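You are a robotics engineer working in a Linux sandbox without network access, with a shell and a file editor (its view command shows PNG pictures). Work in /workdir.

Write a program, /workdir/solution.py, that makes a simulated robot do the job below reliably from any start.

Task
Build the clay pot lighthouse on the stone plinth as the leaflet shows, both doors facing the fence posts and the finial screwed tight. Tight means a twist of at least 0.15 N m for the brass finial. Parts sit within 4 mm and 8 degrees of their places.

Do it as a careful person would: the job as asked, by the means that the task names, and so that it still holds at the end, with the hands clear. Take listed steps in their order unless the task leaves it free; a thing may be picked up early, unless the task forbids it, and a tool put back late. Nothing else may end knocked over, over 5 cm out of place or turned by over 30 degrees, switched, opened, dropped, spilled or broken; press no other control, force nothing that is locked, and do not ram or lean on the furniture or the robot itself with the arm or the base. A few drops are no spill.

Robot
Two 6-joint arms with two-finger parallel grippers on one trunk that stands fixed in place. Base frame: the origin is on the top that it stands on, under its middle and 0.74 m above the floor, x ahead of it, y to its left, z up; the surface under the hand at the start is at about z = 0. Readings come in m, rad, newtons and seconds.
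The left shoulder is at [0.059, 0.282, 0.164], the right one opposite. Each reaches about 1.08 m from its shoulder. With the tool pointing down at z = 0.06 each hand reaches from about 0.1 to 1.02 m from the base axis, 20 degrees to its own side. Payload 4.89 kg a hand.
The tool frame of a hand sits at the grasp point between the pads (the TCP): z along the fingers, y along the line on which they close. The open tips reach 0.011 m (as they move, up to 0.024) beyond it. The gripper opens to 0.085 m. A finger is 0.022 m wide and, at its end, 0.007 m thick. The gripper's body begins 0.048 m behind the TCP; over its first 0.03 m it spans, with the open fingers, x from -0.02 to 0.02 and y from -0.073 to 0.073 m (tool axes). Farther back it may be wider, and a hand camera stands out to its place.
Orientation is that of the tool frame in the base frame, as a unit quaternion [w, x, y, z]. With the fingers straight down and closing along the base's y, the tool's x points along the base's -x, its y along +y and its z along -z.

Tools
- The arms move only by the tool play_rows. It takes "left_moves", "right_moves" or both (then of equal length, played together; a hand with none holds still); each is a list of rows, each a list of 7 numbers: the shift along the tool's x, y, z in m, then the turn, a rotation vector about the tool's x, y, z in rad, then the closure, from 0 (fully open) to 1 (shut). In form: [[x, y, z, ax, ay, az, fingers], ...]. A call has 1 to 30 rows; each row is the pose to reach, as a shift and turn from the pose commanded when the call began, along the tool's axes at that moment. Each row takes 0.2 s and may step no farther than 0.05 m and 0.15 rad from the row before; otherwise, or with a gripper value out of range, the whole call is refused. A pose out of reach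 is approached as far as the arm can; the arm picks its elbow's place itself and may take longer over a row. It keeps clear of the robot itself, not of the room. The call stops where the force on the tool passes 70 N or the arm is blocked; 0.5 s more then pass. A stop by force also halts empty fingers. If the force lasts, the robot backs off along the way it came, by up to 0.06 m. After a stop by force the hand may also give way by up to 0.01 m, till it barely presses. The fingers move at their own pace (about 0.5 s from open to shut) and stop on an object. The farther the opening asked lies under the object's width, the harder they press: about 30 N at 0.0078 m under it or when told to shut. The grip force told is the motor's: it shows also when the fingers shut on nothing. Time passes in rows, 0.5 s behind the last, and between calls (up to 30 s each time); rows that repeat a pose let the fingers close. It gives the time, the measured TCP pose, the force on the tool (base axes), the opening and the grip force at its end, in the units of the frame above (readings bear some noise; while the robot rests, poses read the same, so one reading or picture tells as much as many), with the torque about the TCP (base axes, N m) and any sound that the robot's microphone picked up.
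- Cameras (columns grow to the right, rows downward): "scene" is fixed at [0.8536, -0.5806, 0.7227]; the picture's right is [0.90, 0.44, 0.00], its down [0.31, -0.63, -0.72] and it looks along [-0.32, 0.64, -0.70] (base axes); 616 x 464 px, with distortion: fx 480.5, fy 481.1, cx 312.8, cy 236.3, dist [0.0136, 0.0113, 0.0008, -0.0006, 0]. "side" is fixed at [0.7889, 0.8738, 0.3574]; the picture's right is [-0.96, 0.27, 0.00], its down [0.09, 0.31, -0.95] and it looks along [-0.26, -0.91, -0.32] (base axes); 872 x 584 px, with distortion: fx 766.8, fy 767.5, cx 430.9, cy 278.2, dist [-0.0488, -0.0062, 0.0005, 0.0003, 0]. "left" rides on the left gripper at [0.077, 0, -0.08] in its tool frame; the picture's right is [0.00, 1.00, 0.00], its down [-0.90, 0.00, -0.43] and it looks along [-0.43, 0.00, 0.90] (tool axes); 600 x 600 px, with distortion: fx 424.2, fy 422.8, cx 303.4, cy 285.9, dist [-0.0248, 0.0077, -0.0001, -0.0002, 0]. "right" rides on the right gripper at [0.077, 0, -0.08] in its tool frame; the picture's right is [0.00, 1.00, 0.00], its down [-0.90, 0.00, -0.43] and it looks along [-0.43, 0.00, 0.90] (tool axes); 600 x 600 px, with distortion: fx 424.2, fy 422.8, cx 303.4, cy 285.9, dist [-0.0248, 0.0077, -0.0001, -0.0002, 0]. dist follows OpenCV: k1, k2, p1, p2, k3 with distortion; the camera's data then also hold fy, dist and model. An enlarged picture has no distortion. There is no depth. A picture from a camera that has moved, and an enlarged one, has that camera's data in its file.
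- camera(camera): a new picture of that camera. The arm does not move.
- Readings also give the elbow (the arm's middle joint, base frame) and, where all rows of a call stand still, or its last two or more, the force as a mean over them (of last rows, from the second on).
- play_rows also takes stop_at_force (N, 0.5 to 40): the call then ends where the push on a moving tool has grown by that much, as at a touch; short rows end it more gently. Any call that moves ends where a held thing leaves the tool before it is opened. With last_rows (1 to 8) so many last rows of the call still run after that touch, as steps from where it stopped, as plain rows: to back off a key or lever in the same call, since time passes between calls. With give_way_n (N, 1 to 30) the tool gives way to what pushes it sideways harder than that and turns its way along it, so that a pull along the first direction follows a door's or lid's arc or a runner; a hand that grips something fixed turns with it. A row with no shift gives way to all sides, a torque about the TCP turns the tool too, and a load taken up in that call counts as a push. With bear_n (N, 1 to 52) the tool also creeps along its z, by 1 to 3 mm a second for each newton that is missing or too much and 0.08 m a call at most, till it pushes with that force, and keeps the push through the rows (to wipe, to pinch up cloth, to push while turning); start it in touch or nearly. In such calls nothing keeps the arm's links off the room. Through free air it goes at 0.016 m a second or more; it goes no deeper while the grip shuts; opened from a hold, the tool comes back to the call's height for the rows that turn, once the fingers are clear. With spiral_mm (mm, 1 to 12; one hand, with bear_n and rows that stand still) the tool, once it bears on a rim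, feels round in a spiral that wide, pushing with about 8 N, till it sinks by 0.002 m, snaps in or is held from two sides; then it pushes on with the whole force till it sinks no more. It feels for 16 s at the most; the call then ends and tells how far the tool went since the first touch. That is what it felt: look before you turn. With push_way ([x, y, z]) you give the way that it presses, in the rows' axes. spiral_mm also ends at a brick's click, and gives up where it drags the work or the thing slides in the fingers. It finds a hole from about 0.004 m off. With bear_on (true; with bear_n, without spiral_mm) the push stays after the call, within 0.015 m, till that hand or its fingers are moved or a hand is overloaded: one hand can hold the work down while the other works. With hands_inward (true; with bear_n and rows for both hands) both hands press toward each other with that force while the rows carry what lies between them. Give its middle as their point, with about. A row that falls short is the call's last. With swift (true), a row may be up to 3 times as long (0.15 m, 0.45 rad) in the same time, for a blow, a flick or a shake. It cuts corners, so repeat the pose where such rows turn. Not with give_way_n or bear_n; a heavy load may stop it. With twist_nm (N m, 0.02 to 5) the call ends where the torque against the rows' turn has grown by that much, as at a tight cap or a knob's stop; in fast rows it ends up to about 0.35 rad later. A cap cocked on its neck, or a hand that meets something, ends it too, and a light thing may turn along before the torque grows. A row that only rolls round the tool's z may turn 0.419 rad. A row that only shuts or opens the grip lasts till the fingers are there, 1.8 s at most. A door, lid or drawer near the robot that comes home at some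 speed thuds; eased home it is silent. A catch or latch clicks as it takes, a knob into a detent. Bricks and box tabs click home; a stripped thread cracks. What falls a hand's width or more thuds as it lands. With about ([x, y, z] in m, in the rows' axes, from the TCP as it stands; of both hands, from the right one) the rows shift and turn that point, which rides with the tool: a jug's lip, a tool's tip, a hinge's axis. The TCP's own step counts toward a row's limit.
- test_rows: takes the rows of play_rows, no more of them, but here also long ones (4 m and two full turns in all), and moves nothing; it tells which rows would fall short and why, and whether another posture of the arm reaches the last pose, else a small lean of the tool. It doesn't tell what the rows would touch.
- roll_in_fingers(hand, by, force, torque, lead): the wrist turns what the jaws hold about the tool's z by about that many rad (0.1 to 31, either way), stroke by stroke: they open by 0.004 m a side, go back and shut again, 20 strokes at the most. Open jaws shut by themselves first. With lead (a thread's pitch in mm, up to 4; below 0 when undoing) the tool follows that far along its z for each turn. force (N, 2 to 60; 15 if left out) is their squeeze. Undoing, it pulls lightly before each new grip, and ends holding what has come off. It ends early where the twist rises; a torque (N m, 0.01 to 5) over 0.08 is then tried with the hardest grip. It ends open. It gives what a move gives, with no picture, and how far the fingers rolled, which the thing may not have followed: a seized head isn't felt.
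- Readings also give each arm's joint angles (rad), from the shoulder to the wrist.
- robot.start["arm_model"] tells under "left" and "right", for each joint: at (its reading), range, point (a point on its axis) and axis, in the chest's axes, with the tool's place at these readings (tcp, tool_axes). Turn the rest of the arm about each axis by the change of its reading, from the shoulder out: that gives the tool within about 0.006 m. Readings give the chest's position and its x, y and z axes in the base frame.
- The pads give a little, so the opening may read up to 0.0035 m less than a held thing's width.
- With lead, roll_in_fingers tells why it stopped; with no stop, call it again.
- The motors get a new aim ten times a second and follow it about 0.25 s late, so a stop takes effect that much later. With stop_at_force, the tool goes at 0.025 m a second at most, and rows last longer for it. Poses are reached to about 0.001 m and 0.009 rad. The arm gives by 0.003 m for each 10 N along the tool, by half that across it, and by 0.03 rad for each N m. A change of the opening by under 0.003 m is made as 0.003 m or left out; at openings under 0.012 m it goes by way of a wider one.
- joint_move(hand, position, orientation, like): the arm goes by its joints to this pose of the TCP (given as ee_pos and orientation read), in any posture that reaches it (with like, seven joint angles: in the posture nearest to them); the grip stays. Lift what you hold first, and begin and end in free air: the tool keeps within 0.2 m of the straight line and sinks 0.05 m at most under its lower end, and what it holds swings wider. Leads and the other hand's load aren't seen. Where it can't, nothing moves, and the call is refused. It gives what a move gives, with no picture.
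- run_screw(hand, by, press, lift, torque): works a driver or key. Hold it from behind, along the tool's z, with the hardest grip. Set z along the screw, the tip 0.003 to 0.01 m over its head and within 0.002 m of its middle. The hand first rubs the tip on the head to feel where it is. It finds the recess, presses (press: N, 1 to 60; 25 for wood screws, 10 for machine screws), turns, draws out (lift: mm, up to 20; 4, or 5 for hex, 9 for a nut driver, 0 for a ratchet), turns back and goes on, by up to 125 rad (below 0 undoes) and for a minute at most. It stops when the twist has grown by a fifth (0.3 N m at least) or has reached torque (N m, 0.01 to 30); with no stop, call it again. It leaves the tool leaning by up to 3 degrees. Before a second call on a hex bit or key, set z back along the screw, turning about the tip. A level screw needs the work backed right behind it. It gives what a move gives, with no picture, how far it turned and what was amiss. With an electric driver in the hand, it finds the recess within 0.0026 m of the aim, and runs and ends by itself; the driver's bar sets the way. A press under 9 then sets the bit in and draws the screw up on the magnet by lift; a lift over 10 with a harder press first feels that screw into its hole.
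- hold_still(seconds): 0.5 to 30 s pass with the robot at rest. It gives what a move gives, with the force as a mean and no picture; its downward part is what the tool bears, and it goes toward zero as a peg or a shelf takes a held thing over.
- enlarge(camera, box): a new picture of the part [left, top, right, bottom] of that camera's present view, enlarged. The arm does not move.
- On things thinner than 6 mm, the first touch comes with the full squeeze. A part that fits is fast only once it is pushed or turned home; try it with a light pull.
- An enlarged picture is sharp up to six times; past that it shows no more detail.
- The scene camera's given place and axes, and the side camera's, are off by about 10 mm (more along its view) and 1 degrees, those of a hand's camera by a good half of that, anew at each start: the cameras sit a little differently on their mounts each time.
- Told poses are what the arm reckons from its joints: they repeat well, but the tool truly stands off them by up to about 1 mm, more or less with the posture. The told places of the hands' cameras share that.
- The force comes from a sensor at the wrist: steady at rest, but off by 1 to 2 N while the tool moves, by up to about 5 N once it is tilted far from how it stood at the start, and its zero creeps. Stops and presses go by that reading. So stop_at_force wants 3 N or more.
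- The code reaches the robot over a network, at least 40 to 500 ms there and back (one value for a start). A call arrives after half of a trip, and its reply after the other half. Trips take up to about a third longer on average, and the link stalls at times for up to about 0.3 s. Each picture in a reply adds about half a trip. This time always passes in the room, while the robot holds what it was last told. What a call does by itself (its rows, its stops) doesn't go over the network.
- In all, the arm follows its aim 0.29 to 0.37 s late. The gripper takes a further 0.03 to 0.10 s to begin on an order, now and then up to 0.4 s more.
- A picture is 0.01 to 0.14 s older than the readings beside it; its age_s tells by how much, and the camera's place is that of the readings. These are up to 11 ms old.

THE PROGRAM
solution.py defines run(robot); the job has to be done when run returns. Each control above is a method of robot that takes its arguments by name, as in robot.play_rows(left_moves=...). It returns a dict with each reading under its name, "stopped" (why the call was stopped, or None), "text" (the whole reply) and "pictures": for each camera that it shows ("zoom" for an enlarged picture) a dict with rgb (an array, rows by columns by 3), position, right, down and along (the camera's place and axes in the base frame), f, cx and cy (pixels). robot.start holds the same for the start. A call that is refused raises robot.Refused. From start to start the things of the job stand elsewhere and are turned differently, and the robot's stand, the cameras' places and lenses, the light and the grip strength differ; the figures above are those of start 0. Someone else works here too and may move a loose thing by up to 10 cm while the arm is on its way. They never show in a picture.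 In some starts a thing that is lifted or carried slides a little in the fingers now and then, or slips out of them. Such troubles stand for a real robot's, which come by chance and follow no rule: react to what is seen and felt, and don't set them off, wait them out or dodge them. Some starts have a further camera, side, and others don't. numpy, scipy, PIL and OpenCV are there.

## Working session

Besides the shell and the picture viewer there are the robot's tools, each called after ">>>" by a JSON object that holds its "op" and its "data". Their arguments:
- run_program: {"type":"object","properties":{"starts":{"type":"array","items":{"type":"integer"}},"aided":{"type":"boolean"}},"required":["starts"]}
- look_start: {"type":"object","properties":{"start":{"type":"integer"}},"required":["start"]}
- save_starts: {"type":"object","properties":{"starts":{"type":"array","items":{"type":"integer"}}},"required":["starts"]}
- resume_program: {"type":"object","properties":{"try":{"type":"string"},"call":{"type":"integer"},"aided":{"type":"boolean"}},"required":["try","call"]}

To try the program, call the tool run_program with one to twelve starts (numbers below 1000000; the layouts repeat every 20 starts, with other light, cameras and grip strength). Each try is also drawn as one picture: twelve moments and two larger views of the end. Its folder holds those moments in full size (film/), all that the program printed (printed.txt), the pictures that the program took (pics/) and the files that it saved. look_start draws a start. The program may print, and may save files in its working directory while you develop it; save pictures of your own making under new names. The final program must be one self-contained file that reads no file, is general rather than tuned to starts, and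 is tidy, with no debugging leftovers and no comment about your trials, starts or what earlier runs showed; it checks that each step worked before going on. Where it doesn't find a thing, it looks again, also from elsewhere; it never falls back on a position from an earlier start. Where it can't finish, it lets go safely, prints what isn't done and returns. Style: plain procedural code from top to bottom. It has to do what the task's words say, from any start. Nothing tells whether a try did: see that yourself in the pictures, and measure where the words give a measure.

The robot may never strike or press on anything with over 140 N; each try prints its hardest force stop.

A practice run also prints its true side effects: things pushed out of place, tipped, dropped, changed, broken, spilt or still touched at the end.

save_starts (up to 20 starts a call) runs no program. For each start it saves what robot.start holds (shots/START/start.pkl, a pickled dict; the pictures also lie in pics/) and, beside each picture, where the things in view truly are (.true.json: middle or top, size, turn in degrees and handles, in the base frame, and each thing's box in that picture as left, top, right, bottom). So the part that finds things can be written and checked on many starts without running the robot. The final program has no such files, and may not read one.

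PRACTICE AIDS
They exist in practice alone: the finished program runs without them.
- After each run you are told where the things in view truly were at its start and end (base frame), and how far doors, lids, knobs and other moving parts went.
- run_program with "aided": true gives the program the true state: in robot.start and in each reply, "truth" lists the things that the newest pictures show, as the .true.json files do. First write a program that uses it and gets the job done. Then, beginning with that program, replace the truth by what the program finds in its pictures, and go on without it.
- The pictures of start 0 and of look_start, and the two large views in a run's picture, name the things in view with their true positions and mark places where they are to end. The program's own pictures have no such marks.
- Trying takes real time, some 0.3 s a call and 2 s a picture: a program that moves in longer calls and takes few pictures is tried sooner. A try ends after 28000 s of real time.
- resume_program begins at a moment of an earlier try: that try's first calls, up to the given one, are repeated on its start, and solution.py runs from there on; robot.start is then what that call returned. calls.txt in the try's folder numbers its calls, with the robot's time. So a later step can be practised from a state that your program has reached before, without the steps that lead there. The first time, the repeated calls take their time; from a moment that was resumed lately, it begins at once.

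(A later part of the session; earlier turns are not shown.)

```bash
cd /workdir; sed -n 1,420p dev/m.py
```

```text
def upright(R):
    return turn_z(np.arctan2(R[1, 0] - R[0, 1], R[0, 0] + R[1, 1]))


def lean(part):
    return np.arccos(np.clip(part["R"][2, 2], -1, 1))


def refit(views, part, reaches=(0.005, 0.003, 0.002, 0.0012)):
    stiffness = ties(0.002, 0.004, 0.0002) if part.get("flat") else ties(0.05, 0.004, 0.0015)
    return fit_part(views, part, stiffness, reaches)


def settle(views, part):
    """Sets a part that stands nearly upright flat on the wood or stone under it."""
    level = min((0, BOARD_TOP, DECK), key=lambda level: abs(level - part["p"][2]))
    if lean(part) < min(0.003 / KINDS[part["kind"]]["radius"], 0.25) and abs(level - part["p"][2]) < 0.005:
        middle = np.r_[centre(part)[:2], level + KINDS[part["kind"]]["height"] / 2]
        return refit(views, dict(part, **posed(part["kind"], middle, upright(part["R"])), flat=True))
    return dict(part, flat=False)


# ---------------------------------------------------------------- the arms

HANDS = ("right", "left")
SHOULDER = np.array([0.06, -0.42, 0.164])
UPPER_ARM, FOREARM, WRIST_ASIDE, WRIST_LINK, HAND_LENGTH = 0.425, 0.392, 0.134, 0.1, 0.242
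JOINT_LOW, JOINT_HIGH = np.array([[-0.8, -1.2, 0.3, -1.0, 0.3, -2.98], [2.2, 1.6, 2.75, 4.6, 2.84, 2.98]])
HAND_BALLS = np.vstack([[(0, y, z, 0.024) for y in (-0.02, 0, 0.02) for z in (-0.072, -0.095)],
                        chain((0, 0, -0.125, 0.042), (0, 0, -0.19, 0.044), 4),
                        [(-0.04, 0, -0.082, 0.02), (-0.04, 0, -0.105, 0.02), (0.05, 0, -0.11, 0.02)],
                        [(0.08, y, -0.093, 0.03) for y in (-0.006, 0.006)]])
UPPER_BALLS = 20
ROLLS = np.arange(24) * np.pi / 12


def mirror(hand):
    return np.array([1, 1 if hand == "right" else -1, 1])


def dot(a, b):
    return (a * b).sum(-1)


def hand_axes(roll, tilt):
    """Fingers down, tilted so that the camera is on the upper side, and rolled about the vertical."""
    return turn(np.multiply.outer(roll, UP)) @ turn([0, np.pi + tilt, 0])


def joints_for(hand, p, R):
    """The six joint angles for poses of the TCP; NaN where the arm can't take the pose."""
    x, z = R[..., 0] * mirror(hand), R[..., 2] * mirror(hand)
    wrist = p * mirror(hand) - HAND_LENGTH * z - SHOULDER
    with np.errstate(invalid="ignore"):
        swing = np.arctan2(wrist[..., 1], wrist[..., 0]) - np.arcsin(
            WRIST_ASIDE / np.hypot(wrist[..., 0], wrist[..., 1]))
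        out = np.stack([np.cos(swing), np.sin(swing), 0 * swing], -1)
        side = np.cross(UP, out)
        link = unit(np.cross(z, side))
        far, high = dot(wrist - WRIST_LINK * link, out), (wrist - WRIST_LINK * link)[..., 2]
        bend = np.arccos((far ** 2 + high ** 2 - UPPER_ARM ** 2 - FOREARM ** 2) / (2 * UPPER_ARM * FOREARM))
        lift = np.arctan2(far, high) - np.arctan2(FOREARM * np.sin(bend), UPPER_ARM + FOREARM * np.cos(bend))
        return np.stack([swing, lift, bend, lift + bend + np.arctan2(link[..., 2], dot(link, out)),
                         np.arccos(dot(z, side)), np.arctan2(dot(np.cross(x, link), z), -dot(link, x))], -1)


def arm_shape(hand, q):
    """The TCP, the tool's axes and the balls that fill the arm (shoulder first), for joint angles."""
    swing, lift, bend, nod, wave, roll = np.moveaxis(q[..., None], -2, 0)
    out = np.cos(swing) * [1, 0, 0] + np.sin(swing) * [0, 1, 0]
    side = np.cross(UP, out)
    upper, fore, link = (np.sin(a) * out + np.cos(a) * UP for a in (lift, lift + bend, lift + bend + np.pi / 2 - nod))
    elbow = SHOULDER + UPPER_ARM * upper
    first = elbow + FOREARM * fore + WRIST_ASIDE * side
    second = first + WRIST_LINK * link
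    z = np.cos(wave) * side + np.sin(wave) * np.cross(side, link)
    x = np.sin(roll) * np.cross(link, z) - np.cos(roll) * link
    limbs = [(SHOULDER + 0.07 * side, SHOULDER + 0.16 * side, 0.06, 4),
             (SHOULDER + 0.138 * side, elbow + 0.138 * side, 0.051, UPPER_BALLS - 4),
             (elbow + 0.14 * side, elbow + 0.02 * side, 0.06, 3),
             (elbow, elbow + FOREARM * fore, 0.048, 9), (first - 0.15 * side, first, 0.048, 4),
             (first - 0.015 * link, second, 0.048, 3), (second - 0.015 * z, second + 0.03 * z, 0.046, 2)]
    middles = np.concatenate([np.linspace(a, b, count, axis=-2) for a, b, _, count in limbs], -2) * mirror(hand)
    radii = np.concatenate([np.full(count, radius) for _, _, radius, count in limbs])
    p, x, z = (v * mirror(hand) for v in (second + HAND_LENGTH * z, x, z))
    return p, np.stack([x, np.cross(z, x), z], -1), (middles, radii)


def carried(p, R, balls):
    return p[..., None, :] + balls[:, :3] @ np.swapaxes(R, -1, -2), balls[:, 3]


# ---------------------------------------------------------------- what is in the way


@functools.cache
def surface(kind, step=0.003):
    profile = KINDS[kind]["profile"]
    points = []
    for a, b in zip(profile, profile[1:]):
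        for r, z in np.linspace(a, b, 1 + int(np.linalg.norm(b - a) / step), endpoint=False):
            angle = np.linspace(0, 2 * np.pi, 2 + int(2 * np.pi * r / step), endpoint=False)
            points.append(np.c_[r * np.cos(angle), r * np.sin(angle), z + 0 * angle])
    return np.vstack(points)


def furniture_points():
    """The leaflet's stand and the rag, as points."""
    leaflet, rag = STATE["leaflet"], STATE["rag"]
    sheet = grid(-LEAFLET_LENGTH, 0.004, -LEAFLET_HALF, LEAFLET_HALF + 0.004, 0.008, 0.004).reshape(-1, 3)
    sheet = np.vstack([sheet[:, ::-1] * [1, 1, -1] @ SHEET.T, sheet[sheet[:, 0] > -0.16]])
    points = [leaflet["p"] + sheet @ leaflet["R"].T]
    if len(rag):
        spread = ((rag - rag.mean(0)) ** 2).sum(1)
        top = 0.11 * np.sqrt(np.clip(1 - spread / (2 * spread.mean()), 0.03, 1))
        points += [np.c_[rag[:, :2], share * top] for share in (0.25, 0.5, 0.75, 1)]
    return np.vstack(points)


def obstacles(without=None):
    """All that stands on the bench but one part, as a tree of points."""
    things = [part for part in STATE["loose"] + STATE["built"] if part is not without]
    if "right" in STATE["plinth"]:
        things += pegs(STATE["plinth"]["right"])
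    points = [part["p"] + surface(part["kind"]) @ part["R"].T for part in things]
    return cKDTree(np.vstack(points + [STATE["furniture"]]), balanced_tree=False, compact_nodes=False)


def slab_gap(points):
    """Distance to the bench, the boards and the plinth."""
    gap = points[..., 2]
    for slab in STATE["boards"] + [dict(plinth, half=PLINTH_HALF, top=DECK) for plinth in STATE["plinth"].values()]:
        out = np.maximum(abs((points - slab["p"]) @ slab["R"])[..., :2] - slab["half"], 0)
        gap = np.minimum(gap, np.sqrt(dot(out, out) + np.maximum(points[..., 2] - slab["top"], 0) ** 2))
    return gap


def leaflet_gap(arm):
    """The upper arm passes close behind the leaflet, and some places can't be reached without brushing it."""
    if "leaflet" not in STATE:
        return np.ones(arm[0].shape[:-2])
    local = (arm[0] - STATE["leaflet"]["p"]) @ STATE["leaflet"]["R"] @ SHEET
    beyond = local - np.clip(local, [0, -LEAFLET_HALF, 0], [0, LEAFLET_HALF, LEAFLET_LENGTH])
    return (np.linalg.norm(beyond, axis=-1) - arm[1]).min(-1)


def bulk(p, R, arm):
    """A few big balls round an arm and its hand."""
    hand = carried(p, R, np.array([[0, 0, -0.04, 0.08], [0.03, 0, -0.11, 0.085], [0, 0, -0.18, 0.05]]))
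    return np.concatenate([arm[0][..., ::2, :], hand[0]], -2), np.r_[arm[1][::2] + 0.01, hand[1]]


def ball_gap(one, other):
    between = np.linalg.norm(one[0][..., :, None, :] - other[0][..., None, :, :], axis=-1)
    return (between - one[1][:, None] - other[1]).min((-1, -2))


def leeway(hand, q, width, scene, load=None):
    """The room left for the fingers, the hand, the arm and the joints, each as a multiple of what
    is barely comfortable. It is below 0 where a posture can't be had."""
    room = np.full(q.shape[:-1] + (5,), -1e3)
    spare = np.nan_to_num(np.minimum(q - JOINT_LOW, JOINT_HIGH - q).min(-1), nan=-1)
    fits = spare > -0.07
    p, R, arm = arm_shape(hand, q[fits])
    tips = finger_balls(width)
    if load:
        points = load["p"] + surface(load["kind"], 0.009) @ load["R"].T
        tips = np.vstack([tips, np.c_[points, np.full(len(points), 0.002)]])
    groups = [carried(p, R, tips), carried(p, R, HAND_BALLS), (arm[0][:, UPPER_BALLS:], arm[1][UPPER_BALLS:])]
    gaps = [(np.minimum(scene.query(middles, distance_upper_bound=far)[0], far) - radii).min(-1)
            for (middles, radii), far in zip(groups, (0.05, 0.09, 0.14))]
    floors = [(slab_gap(middles) - radii).min(-1) for middles, radii in groups]
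    other = HANDS[hand == "right"]
    idle = ball_gap(bulk(p, R, arm), bulk(*arm_shape(other, STATE["idle"][other])))
    own = ball_gap((groups[1][0], groups[1][1] + 0.01), (arm[0][:, :32], arm[1][:32]))
    room[fits] = np.stack([np.minimum((gaps[0] - 0.001) / 0.004, floors[0] / 0.0003),
                           np.minimum((gaps[1] - 0.003) / 0.008, (floors[1] - 0.001) / 0.003),
                           (np.min([gaps[2], floors[2], own, idle - 0.04], 0) - 0.008) / 0.02,
                           (spare[fits] + 0.01) / 0.08,
                           1 / np.interp(leaflet_gap(arm), [-0.06, 0, 0.004, 0.015], [25, 6, 1, 0.01])], -1)
    return room


def crowding(room):
    return np.where((room > 0).all(-1), (1 / np.maximum(room, 1e-3)).sum(-1), np.inf)


# ---------------------------------------------------------------- moving


class Trouble(Exception):
    """Something didn't go as planned."""


def call(name, **arguments):
    robot = STATE["robot"]
    try:
        reply = getattr(robot, name)(**arguments)
    except robot.Refused as refusal:
        raise Trouble(f"{name} was refused: {refusal}") from None
    if "left_ee_pos" in reply:
        STATE["reply"] = reply
    trace(name, arguments, reply)  # DEV
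    return reply


def reading(hand, name):
    return np.array(STATE["reply"][f"{hand}_{name}"], float)


def pose(hand):
    return reading(hand, "ee_pos"), Rotation.from_quat(np.roll(reading(hand, "orientation"), -1)).as_matrix()


def snap(hand):
    view = make_view(call("camera", camera=hand)["pictures"][hand], hand, pose(hand)[0], float(reading(hand, "width")))
    keep(view)  # DEV
    return view


def play(hand, places, axes, **options):
    """Takes the TCP through these poses. Gives False where a touch or a block stopped it."""
    for first in range(0, len(places), 20):
        p0, R0 = pose(hand)
        closure = float(np.clip(1 - STATE["opening"][hand] / OPEN, 0, 1))
        rows = [[*map(float, (p - p0) @ R0), *map(float, rotvec(R0.T @ R)), closure]
                for p, R in zip(places[first:first + 20], axes[first:first + 20])]
        stopped = call("play_rows", **{f"{hand}_moves": rows}, **options)["stopped"]
        if STATE["held"] and reading(hand, "width") < STATE["held"]["width"] - 0.008:
            raise Trouble(f"the {STATE['held']['kind']} slipped out of the fingers")
        if stopped:
            return False
        if np.linalg.norm(pose(hand)[0] - places[:first + 20][-1]) > 0.01:
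            raise Trouble("the arm fell short")
    return True


def straight(p0, R0, p, R, step, twist):
    spin = rotvec(R @ R0.T)
    count = int(max(np.linalg.norm(p - p0) / step, np.linalg.norm(spin) / twist)) + 1
    share = np.arange(1, count + 1)[:, None] / count
    return p0 + share * (p - p0), turn(share * spin) @ R0


def slide(hand, p, R, step=0.02, **options):
    """A straight move; gives False where a touch stopped it."""
    return play(hand, *straight(*pose(hand), p, R, step, 0.1), **options)


def set_fingers(hand, opening):
    STATE["opening"][hand] = opening
    play(hand, *([value] for value in pose(hand)))


def find_route(hand, start, end, scene):
    """The best way between two poses: up to some level, across by the joints, and down."""
    best, width = (np.inf, None), max(STATE["opening"][hand], float(reading(hand, "width")))
    for level in (0, 0.13, 0.19, 0.25, 0.31, 0.37, 0.43):
        rise, drop = (joints_for(hand, np.linspace(p, np.r_[p[:2], max(p[2], level)], 2 + int(
            max(level - p[2], 0) / 0.012)), R[None]) for p, R in (start, end))
        if np.isnan(rise).any() or np.isnan(drop).any():
            continue
        legs = [rise, np.linspace(rise[-1], drop[-1], 2 + int(abs(drop[-1] - rise[-1]).max() / 0.03)), drop[::-1]]
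        q = np.vstack(legs)
        room = leeway(hand, q, width, scene, STATE["held"])
        room -= np.minimum(room[0] - 0.3, 0)
        cost = 0.012 * len(q) + crowding(room.min(0) / 2) + crowding(room / 2).mean()
        if cost < best[0] and abs(np.diff(q, axis=0)).max() < 0.3:
            best = (cost, legs)
    return best[1]


def park_pose(hand):
    return np.array([0.35, -0.29, 0.49]) * mirror(hand), hand_axes(0.0, 0)


def go(hand, p, R):
    """Moves through free air to a pose, round all that is known to stand there."""
    use(hand)
    scene, home = obstacles(), park_pose(hand)
    legs = find_route(hand, pose(hand), (p, R), scene)
    if legs is None:
        halves = find_route(hand, pose(hand), home, scene), find_route(hand, home, (p, R), scene)
        if None in halves:
            raise Trouble("there is no free way")
        legs = halves[0] + halves[1]
    rows = []
    for q in legs:
        places, axes, _ = arm_shape(hand, q)
        effort = np.max([np.linalg.norm(np.diff(places, axis=0), axis=1) / 0.038,
                         np.linalg.norm(rotvec(axes[1:] @ np.swapaxes(axes[:-1], 1, 2)), axis=1) / 0.12,
                         abs(np.diff(q, axis=0)).max(1) / 0.2], 0)
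        if effort.sum() > 1e-3:
            count = int(effort.sum()) + 1
            marks = np.r_[np.arange(1, count) - 0.0, count - 0.3, count] / count * effort.sum()
            rows.append(np.stack([np.interp(marks, np.r_[0, effort.cumsum()], angles) for angles in q.T], 1))
    if rows and not play(hand, *arm_shape(hand, np.vstack(rows))[:2]):
        raise Trouble("the arm met something on its way")


def use(hand):
    """Parks the other hand before this one goes to work."""
    other = STATE["busy"]
    if other not in (None, hand):
        go(other, *park_pose(other))
        STATE["idle"][other] = joints_for(other, *pose(other))
    STATE["busy"] = hand


def unfold(hand):
    """Brings an arm that begins with its shoulder turned back into the usual posture."""
    here, home = np.delete(reading(hand, "joint angles"), 2), joints_for(hand, *park_pose(hand))
    if abs(here - joints_for(hand, *pose(hand))).max() < 0.3:
        return
    for q in np.linspace(here, home, 9)[1:]:
        p, R, _ = arm_shape(hand, q)
        try:
            call("joint_move", hand=hand, position=p.tolist(), like=np.insert(q, 2, 0).tolist(),
                 orientation=np.roll(Rotation.from_matrix(R).as_quat(), 1).tolist())
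        except Trouble:
            continue


# ---------------------------------------------------------------- looking

SURVEY = [(0.35, 0.27, 0.52, 33), (0.39, 0.33, 0.47, 12), (0.52, 0.31, 0.47, 0), (0.54, 0.16, 0.45, 0),
          (0.44, 0.2, 0.5, 18), (0.48, 0.07, 0.49, 20)]
BENCH = (0.14, 0.78, -0.6, 0.72)


def overview(hand, shift=(0, 0, 0)):
    """Pictures of this hand's half of the bench from above."""
    views = []
    STATE["opening"][hand] = OPEN
    for x, y, z, tilt in SURVEY:
        R = hand_axes(0.0, np.radians(tilt))
        go(hand, np.array([x, -y, z]) * mirror(hand) + [0, 0.04, 0] + shift - R @ CAMERA_PLACE, R)
        views.append(snap(hand))
    return views


def measure_plinth(hand, views):
    """Looks down on the plinth from three sides, and learns its place and the camera's mount."""
    _, middle, yaw = max((spot_plinth(view) for view in views[-2:]), key=lambda sighting: sighting[0])
    above = np.r_[(middle + turn_z(yaw) @ ROD)[:2], 0.33]
    close = []
    for roll in np.radians([-90, 30, 150]) * mirror(hand)[1]:
        go(hand, above, hand_axes(roll, 0))
        close.append(snap(hand))
    return calibrate(views[2:] + close)


def look_at(point, toward=UP, hands=HANDS, distance=0.22):
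    """A picture of a point, from as near the given direction as there is room for."""
    R = np.vstack([hand_axes(ROLLS, np.radians(tilt)) for tilt in (-20, 0, 20)])
    along = R @ CAMERA_AXES[:, 2]
    scene, choices = obstacles(), []
    for hand in hands:
        for far in (distance, distance + 0.07, distance + 0.14):
            p = point - far * along - R @ CAMERA_PLACE
            q = joints_for(hand, p, R)
            cost = crowding(leeway(hand, q, OPEN, scene) / 3) + 20 * (1 + along @ unit(toward)) + 12 * far + 0.3 * abs(
                np.nan_to_num(q - joints_for(hand, *pose(hand)))).max(1) + (hand != STATE["busy"])
            choices.append((cost.min(), hand, p[cost.argmin()], R[cost.argmin()]))
    cost, hand, p, R = min(choices, key=lambda choice: choice[0])
    if cost == np.inf:
        raise Trouble("there is no room to look")
    STATE["opening"][hand] = OPEN
    go(hand, p, R)
    return snap(hand)


def learn_door(pot, views):
    """Turns the pot's own x to its door; looks round the pot where the door doesn't show."""
    for _ in range(4):
        bearing, seen = find_door(views, pot) if views else (0, False)
        if seen:
            pot.update(R=pot["R"] @ turn_z(bearing), door=True)
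            return
        views = views + [look_at(centre(pot), pot["R"] @ turn_z(bearing)[:, 0] + UP)]
    raise Trouble(f"the door of the {pot['kind']} doesn't show")


def missing_kinds():
    kinds = list(ORDER)
    for part in STATE["loose"] + STATE["built"]:
        kinds.remove(part["kind"])
    return kinds


def take_stock(views, area=BENCH):
    """Adds the missing parts that these views show to the loose ones."""
    known = STATE["loose"] + STATE["built"] + pegs(STATE["plinth"]["right"])
    for part in find_parts(views, missing_kinds(), known, area):
        part = settle(views, part)
        if part["kind"] in DOORS:
            bearing, seen = find_door(views, part)
            part.update(R=part["R"] @ turn_z(bearing), door=seen)
        STATE["loose"].append(part)
        log("found", part["kind"], centre(part) * 1000, "lean %.1f score %.2f" % (np.degrees(lean(part)), part["score"]), part["flat"], part.get("door"))  # DEV


def search_bench():
    """Looks over the whole bench again, from new places, while parts are missing."""
    for shift in ((-0.05, 0.05, -0.05), (0.0, -0.05, -0.09)):
        if missing_kinds():
            take_stock([view for hand in sorted(HANDS, key=lambda hand: hand != STATE["busy"])
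                        for view in overview(hand, shift)])


def search_near(point):
    """Looks for the missing parts round a point, then everywhere."""
    point = np.r_[point[:2], 0.02]
    views = [look_at(point, turn_z(angle) @ [1, 0, 3], distance=0.34) for angle in np.radians([60, 180, 300])]
    take_stock(views, (point[0] - 0.18, point[0] + 0.18, point[1] - 0.18, point[1] + 0.18))
    search_bench()
```

```bash
cd /workdir; sed -n 420,800p dev/m.py
```

```text
def survey():
    """Finds the plinth, the furniture and the parts."""
    for hand in HANDS:
        unfold(hand)
    STATE["idle"] = {hand: joints_for(hand, *pose(hand)) for hand in HANDS}
    go("left", *park_pose("left"))
    views, plinths = [], {}
    for hand in HANDS:
        for shift in ((0, 0, 0), (-0.04, 0, -0.03), (0, 0.04, -0.02)):
            wide = overview(hand, shift)
            STATE["wood"][hand] = wood_colour(wide)
            plinths[hand] = measure_plinth(hand, wide)
            if plinths[hand]:
                break
        else:
            raise Trouble("the plinth wasn't found")
        views += wide
        log("plinth", hand, plinths[hand]["p"] * 1000, np.degrees(rotvec(plinths[hand]["R"])[2]), plinths[hand]["score"], STATE["mount"][hand] * 1000)  # DEV
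    for view in views:
        mask_fingers(view)
    map_bench(views, plinths["right"])
    STATE.update(plinth=plinths, furniture=furniture_points())
    log("leaflet", STATE["leaflet"]["p"] * 1000, np.degrees(rotvec(STATE["leaflet"]["R"])), STATE["leaflet"]["score"])  # DEV
    take_stock(views)
    search_bench()


# ---------------------------------------------------------------- planning

DOORS = ("white pot", "cottage pot")
# Grips: the hand's tilt from the part's axis (degrees), the height at which the fingers' middle
# line meets that axis and how far the tips go past it (mm), and how little the grip is liked.
GRIPS = {
    "spacer": [(0, 26, 12, 0), (20, 26, 12, 0.2), (-20, 26, 12, 0.4), (40, 24, 12, 0.2), (60, 23, 12, 0.2),
               (65, 27, 10, 0.5), (60, 18, 3, 2)],
    "bead": [(0, 24, 12, 0), (20, 24, 10, 0.5), (-20, 24, 10, 0.7), (60, 20, 6, 3)],
    **dict.fromkeys(("saucer", "lantern roof", "cottage roof"), [
        (0, 14, 12, 0), (20, 25.1, 20.6, 1.5), (-20, 25.1, 20.6, 1.5), (35, 18.8, 12.8, 2.5), (-35, 18.8, 12.8, 2.5)]),
    "finial": [(0, 14, 11, 0)],
    "post": [(0, 37, 12, 0), (20, 37, 10, 0.5), (-20, 37, 10, 0.7), (40, 39, 9, 1), (60, 33, 0, 2), (70, 33, 2, 2)],
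    **{kind: [(tilt, 1000 * KINDS[kind]["height"] - below, 12, dislike) for tilt, below, dislike in
              ((0, 10, 0), (20, 10, 0.2), (-20, 10, 0.4), (40, 12, 0.2), (60, 14, 0.2), (68, 14, 0.4))]
       for kind in KINDS if "pot" in kind}}
SPARE, APPROACH, LIFT = 0.014, 0.04, 0.05


def make_grip(kind, tilt, hold, past, dislike):
    """The TCP in the part's frame before any roll, and the width that the pads meet."""
    R = hand_axes(0.0, np.radians(tilt))
    tips = (hold * UP + past * R[:, 2]) / 1000
    pad = tips + grid(-0.011, 0.012, -0.036, 0.001, 0.002, 0).reshape(-1, 3) @ R[:, [0, 2, 1]].T
    skin = surface(kind, 0.001)
    skin = skin[cKDTree(pad[:, ::2]).query(skin[:, ::2], distance_upper_bound=0.0015)[0] < 1]
    width = 2 * skin[:, 1].max()
    return dict(p=tips - tip_reach(width) * R[:, 2], R=R, width=width, dislike=dislike)


@functools.cache
def grips(kind):
    return [make_grip(kind, *grip) for grip in GRIPS[kind]]


def grip_pose(part, grip, roll):
    R = part["R"] @ turn(np.multiply.outer(roll, UP))
    return part["p"] + R @ grip["p"], R @ grip["R"]


def standoff(p, R):
    return p - 0.06 * R[..., 2] + 0.05 * UP, R


def access(hand, part, grip, scene):
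    """For each roll, how crowded it is to have the hand on a part there: coming or going open,
    and raising or lowering it shut."""
    p, R = grip_pose(part, grip, ROLLS)
    back = p - APPROACH * R[..., 2]
    loose = np.concatenate([np.linspace(p, back, 4), np.linspace(back, standoff(p, R)[0], 3)[1:]])
    q = joints_for(hand, np.concatenate([loose[::-1], np.linspace(p, p + part.get("clear", LIFT) * UP, 5)]), R[None])
    room = np.minimum(leeway(hand, q[:6], grip["width"] + SPARE, scene).min(0),
                      leeway(hand, q[6:], grip["width"], scene).min(0))
    return np.where(abs(np.diff(q, axis=0)).max((0, 2)) < 0.7, crowding(room), np.inf) + grip["dislike"] / 2


def plan_move(part, goal):
    """The best hand, grip and rolls to take a part to a goal. The goal's yaw counts if it has a door."""
    scene, best = obstacles(part), dict(cost=np.inf)
    for hand in HANDS:
        for grip in grips(part["kind"]):
            there = access(hand, goal, grip, scene)
            if there.min() < best["cost"]:
                swing = abs(np.angle(np.exp(1j * (ROLLS[:, None] - ROLLS + rotvec(part["R"] @ goal["R"].T)[2]))))
                cost = access(hand, part, grip, scene)[:, None] + there + 0.1 * swing + 0.3 * (hand != STATE["busy"])
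                if goal.get("door"):
                    cost[~np.eye(len(ROLLS), dtype=bool)] = np.inf
                take, put = np.unravel_index(cost.argmin(), cost.shape)
                if cost.min() < best["cost"]:
                    best = dict(cost=cost.min(), hand=hand, grip=grip, roll=ROLLS[take], part=part,
                                goal=goal, yaw=ROLLS[put] - ROLLS[take])
    return best


def free_spots(part, count):
    """Roomy places on the bare bench, well apart from each other."""
    radius = KINDS[part["kind"]]["radius"]
    points = STATE["bench"] * [1, 1, 0]
    bare = cv2.morphologyEx(STATE["bare"].astype(np.uint8), cv2.MORPH_CLOSE, np.ones((3, 3)))
    fine = cv2.distanceTransform(bare, cv2.DIST_L2, 3) * 0.003 > radius + 0.012
    points = points[::4, ::4][fine[::4, ::4]]
    for slab in STATE["boards"] + [dict(STATE["plinth"]["right"], half=PLINTH_HALF)]:
        points = points[(abs((points - slab["p"]) @ slab["R"])[:, :2] - slab["half"]).max(1) > radius + 0.015]
    points = points[(points[:, 0] > 0.28) & (points[:, 0] < 0.66)]
    room = obstacles(part).query(points + 0.02 * UP)[0]
    merit = np.minimum(room, 0.12) - 0.08 * np.linalg.norm(points - part["p"], axis=1)
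    chosen = []
    for k in np.argsort(-merit):
        if len(chosen) < count and room[k] > radius + 0.02 and all(
                np.linalg.norm(points[k] - other) > 0.07 for other in chosen):
            chosen.append(points[k])
    return [dict(kind=part["kind"], p=point, R=np.eye(3), flat=True) for point in chosen]


def plan_stopover(part, goal):
    """A move to a free place from which the goal is easier to reach."""
    best = dict(cost=np.inf)
    others = [other for other in STATE["loose"] if other is not part]
    for spot in free_spots(part, 5):
        everything, STATE["loose"] = STATE["loose"], others
        onward = plan_move(spot, dict(goal, door=False))
        STATE["loose"] = everything
        if onward["cost"] < best["cost"]:
            first = plan_move(part, dict(spot, R=turn_z(-onward["yaw"]), door=part.get("door")))
            if first["cost"] + onward["cost"] < best["cost"]:
                best = dict(first, cost=first["cost"] + onward["cost"])
    return best


# ---------------------------------------------------------------- taking and setting down


def forget(part):
    STATE["loose"] = [other for other in STATE["loose"] if other is not part]


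def confirm(part, views):
    """Measures a part anew; where it isn't there any more, it is struck from the loose ones."""
    seen = refit(views[-1:], part)
    if seen["score"] > 0.5 and len(views) > 1:
        seen = refit(views, seen)
    log("confirm", part["kind"], (centre(seen) - centre(part)) * 1000, "lean %.1f score %.2f" % (np.degrees(lean(seen)), seen["score"]))  # DEV
    if seen["score"] < 0.5 or np.linalg.norm(centre(seen) - centre(part)) > 0.008:
        forget(part)
        raise Trouble(f"the {part['kind']} isn't where it was")
    part.update(seen)


def take(plan):
    hand, part, grip, roll = (plan[key] for key in ("hand", "part", "grip", "roll"))
    STATE["last"] = part["p"]
    STATE["opening"][hand] = OPEN
    go(hand, *standoff(*grip_pose(part, grip, roll)))
    views = [snap(hand)]
    confirm(part, views)
    p, R = grip_pose(part, grip, roll)
    STATE["opening"][hand] = grip["width"] + SPARE
    slide(hand, p - APPROACH * R[:, 2], R)
    if not slide(hand, p, R, 0.005, stop_at_force=5) and np.linalg.norm(pose(hand)[0] - p) > 0.002:
        forget(part)
        raise Trouble(f"the fingers met something by the {part['kind']}")
    confirm(part, views + [snap(hand)])
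    p, R = grip_pose(part, grip, roll)
    if np.linalg.norm(pose(hand)[0] - p) > 0.0008:
        slide(hand, p, R, 0.002, stop_at_force=5)
    set_fingers(hand, 0)
    forget(part)
    width = float(reading(hand, "width"))
    log("gripped", width * 1000, grip["width"] * 1000)  # DEV
    if abs(width - grip["width"]) > 0.006:
        raise Trouble(f"the fingers missed the {part['kind']}")
    p, R = pose(hand)
    STATE["held"] = dict(kind=part["kind"], p=(part["p"] - p) @ R, R=R.T @ part["R"], width=width,
                         door=part.get("door"))
    slide(hand, p + LIFT * UP, R, 0.015)


def held_part(hand):
    p, R = pose(hand)
    return dict(kind=STATE["held"]["kind"], p=p + R @ STATE["held"]["p"], R=R @ STATE["held"]["R"])


def measure_held(hand):
    """Measures how the part sits between the pads."""
    view = snap(hand)
    p, R = view["tool"]
    axes = np.kron(np.eye(2), R.T)
    guess = dict(kind=STATE["held"]["kind"], p=p + R @ STATE["held"]["p"], R=R @ STATE["held"]["R"])
    tight, loose = (fit_part([view], guess, np.diag(1 / np.array(give)) @ axes, reaches) for give, reaches in (
        ((0.008, 0.012, 0.008, 0.0007, 0.002, 0.0005), (0.002, 0.0015, 0.001, 0.001)),
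        ((0.03, 0.2, 0.03, 0.006, 0.002, 0.006), (0.008, 0.005, 0.003, 0.002, 0.001, 0.001))))
    for name, fit in (("tight", tight), ("loose", loose)):  # DEV
        log("held", name, (centre(fit) - centre(guess)) @ R * 1000, np.degrees(rotvec(fit["R"] @ guess["R"].T) @ R), "%.2f" % fit["score"], "y %.2f" % ((centre(fit) - p) @ R[:, 1] * 1000))  # DEV
    part = loose if loose["score"] > tight["score"] + 0.08 else tight
    if part["score"] < 0.4:
        raise Trouble(f"the {part['kind']} has shifted in the fingers")
    STATE["held"].update(p=(part["p"] - p) @ R - [0, (centre(part) - p) @ R[:, 1], 0], R=R.T @ part["R"])


def holding_pose(goal, height, shift=0):
    """The TCP's pose that has the held part this high over its goal."""
    R = goal["R"] @ STATE["held"]["R"].T
    return goal["p"] + height * UP + shift - R @ STATE["held"]["p"], R


def lower(hand, goal, height, shift, step, force):
    """Lowers the held part to a height over its goal, or till it touches; gives the height reached."""
    slide(hand, *holding_pose(goal, height, shift), step, stop_at_force=force)
    log("lower", "%.1f" % (height * 1000), (held_part(hand)["p"] - goal["p"]) * 1000, reading(hand, "contact_force"))  # DEV
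    return held_part(hand)["p"][2] - goal["p"][2]


def thread_on(hand, goal):
    """Feels for the hole in widening rings till the part sinks; gives the shift that worked."""
    rings = [radius * turn_z(2 * np.pi * (k + 0.5 * count % 2) / count)[:, 0]
             for radius, count in ((0, 1), (0.0015, 5), (0.003, 10), (0.0045, 13)) for k in range(count)]
    lower(hand, goal, goal["entry"] + 0.004, 0, 0.005, 5)
    for shift in rings:
        slide(hand, *holding_pose(goal, goal["entry"] + 0.003, shift))
        if lower(hand, goal, goal["entry"] - 0.005, shift, 0.001, 4) < goal["entry"] - 0.0035:
            return shift
        slide(hand, pose(hand)[0] + 0.003 * UP, pose(hand)[1])
    raise Trouble(f"the {goal['kind']} doesn't go on")


def seat(hand, goal, shift):
    """Takes the part down till it rests, giving way where it binds."""
    height, free = held_part(hand)["p"][2] - goal["p"][2], STATE["free"]
    for _ in range(12):
        push = reading(hand, "contact_force") - free
        if np.hypot(*push[:2]) > 1.5:
            shift = shift + np.clip(push / 6000, -0.001, 0.001) * [1, 1, 0]
        if height > 0.006:
            height = lower(hand, goal, max(height - 0.045, 0.004), shift, 0.005, 7)
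        else:
            height = lower(hand, goal, -0.004, shift, 0.0008, 4)
            if height < 0.005:
                return
    raise Trouble(f"the {goal['kind']} sticks")


def let_go(hand):
    width, STATE["held"] = STATE["held"]["width"], None
    set_fingers(hand, width + SPARE)
    p, R = pose(hand)
    slide(hand, p - APPROACH * R[:, 2], R, 0.012)
    STATE["opening"][hand] = OPEN
    slide(hand, *standoff(p, R))


def screw_tight(hand, goal):
    """Sets the finial on the rod's thread and turns it till it is tight."""
    lower(hand, goal, goal["entry"] + 0.003, 0, 0.005, 5)
    lower(hand, goal, goal["entry"] - 0.004, 0, 0.0008, 4)
    checkpoint("screw")  # DEV
    for _ in range(4):
        reply = call("roll_in_fingers", hand=hand, by=25, lead=1.25, torque=0.25)
        log(reply["text"][-700:])  # DEV
        if "twist" in str(reply["stopped"]):
            break


def set_down(plan):
    """Carries the held part to its goal, lets go and gives it as the camera then sees it."""
    hand, goal = plan["hand"], plan["goal"]
    goal = dict(goal, R=goal["R"] @ turn_z(plan["yaw"]))
    if "entry" in goal:
        goal["p"] = on_plinth(hand, goal["place"])
    go(hand, *holding_pose(goal, goal.get("clear", LIFT)))
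    measure_held(hand)
    STATE["free"] = reading(hand, "contact_force")
    checkpoint("hover")  # DEV
    if goal["kind"] == "finial" and "entry" in goal:
        screw_tight(hand, goal)
    else:
        seat(hand, goal, thread_on(hand, goal) if "entry" in goal else 0)
    door = STATE["held"]["door"]
    let_go(hand)
    seen = fit_part([snap(hand)], goal, ties(0.02, 0.002, 0.001), (0.004, 0.002, 0.0012))
    log("placed", goal["kind"], (centre(seen) - centre(goal)) * 1000, "lean %.1f score %.2f" % (np.degrees(lean(seen)), seen["score"]))  # DEV
    return dict(goal, door=door)


# ---------------------------------------------------------------- the job


def on_plinth(hand, place):
    return STATE["plinth"][hand]["p"] + STATE["plinth"][hand]["R"] @ place


def leaflet_steps():
    """Each part's seat in the plinth's frame, the height over it at which its hole meets the
    rod, the dowel or the deck, and the height at which it is clear of them."""
    steps = []
    for peg, tip, kinds in ((ROD, KINDS["rod"]["height"], ORDER[:9]), (DOWEL, KINDS["dowel"]["height"], ORDER[9:11])):
        top = DECK
        for kind in kinds:
            height = KINDS[kind]["height"]
            ceiling = height - 0.004 if "pot" in kind else 0
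            foot = max(top - ceiling, DECK)
            steps.append(dict(kind=kind, place=peg + foot * UP, entry=tip - foot - ceiling, clear=tip - foot + 0.02))
            top = foot + (0.0047 if kind == "saucer" else height)
    for hole in HOLES:
        steps.append(dict(kind="post", place=hole - HOLE_DEPTH * UP, entry=HOLE_DEPTH, clear=HOLE_DEPTH + 0.03,
                          sunk=HOLE_DEPTH + 0.001))
    return steps


def fit_next(step):
    """Takes a part of the step's kind to its seat, by way of a free place where there is no direct way."""
    for _ in range(3):
        goal = dict(step, p=on_plinth("right", step["place"]), R=STATE["plinth"]["right"]["R"],
                    door=step["kind"] in DOORS)
        parts = [part for part in STATE["loose"] if part["kind"] == step["kind"]]
        if not parts:
            raise Trouble(f"no {step['kind']} was found")
        if goal["door"] and not parts[0]["door"]:
            learn_door(parts[0], [])
        direct = min((plan_move(part, goal) for part in parts), key=lambda plan: plan["cost"])
        plan = direct
        if direct["cost"] > 9:
            plan = min([direct] + [plan_stopover(part, goal) for part in parts], key=lambda plan: plan["cost"] + 2 * (plan is not direct))
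        if plan["cost"] == np.inf:
            raise Trouble(f"there is no room to take the {step['kind']}")
        log("plan", step["kind"], "direct %.1f" % direct["cost"], "cost %.1f" % plan["cost"], plan["hand"], "tilt %.0f" % np.degrees(np.arccos(-plan["grip"]["R"][2, 2])), "roll %.0f yaw %.0f" % (np.degrees(plan["roll"]), np.degrees(plan["yaw"])), plan["part"]["p"] * 1000, plan["goal"]["p"] * 1000)  # DEV
        take(plan)
        part = set_down(plan)
        if plan is direct:
            STATE["built"].append(part)
            return
        STATE["loose"].append(part)
    raise Trouble(f"the {step['kind']} can't be brought to its place")


def recover():
    hand = STATE["busy"]
    if STATE["held"] and reading(hand, "width") < STATE["held"]["width"] - 0.008:
        STATE["last"], STATE["held"] = pose(hand)[0], None
    if STATE["held"]:
        raise Trouble("still holding")
    set_fingers(hand, min(OPEN, max(STATE["opening"][hand], reading(hand, "width") + SPARE)))
    p, R = pose(hand)
    slide(hand, p - APPROACH * R[:, 2], R, 0.01)
    slide(hand, *standoff(p, R))
    search_near(STATE["last"])


def run(robot):
    STATE.update(robot=robot, reply=robot.start, mount={hand: np.zeros(6) for hand in HANDS},
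                 opening=dict.fromkeys(HANDS, OPEN), busy=None, held=None, last=np.array([0.5, 0, 0]), loose=[], built=[],
                 boards=[dict(p=np.array([0.5, 0.04, 0]), R=np.eye(3), half=np.array([0.28, 0.22]), top=0.235)],
                 furniture=np.array([[0, 0, -1.0]]))
    try:
        if not resumed():  # DEV
            survey()  # DEVINDENT
        for step in leaflet_steps()[len(STATE["built"]):]:
            for attempt in range(4):
                checkpoint("step")  # DEV
                try:
                    fit_next(step)
                    break
                except Trouble as trouble:
                    print("Trouble:", trouble)
                    log("TROUBLE", trouble)  # DEV
                    if attempt == 3:
                        raise
                    recover()
        go(STATE["busy"], *park_pose(STATE["busy"]))
    except Trouble as trouble:
        print("Not done:", ", ".join(ORDER[len(STATE["built"]):]), "-", trouble)
```

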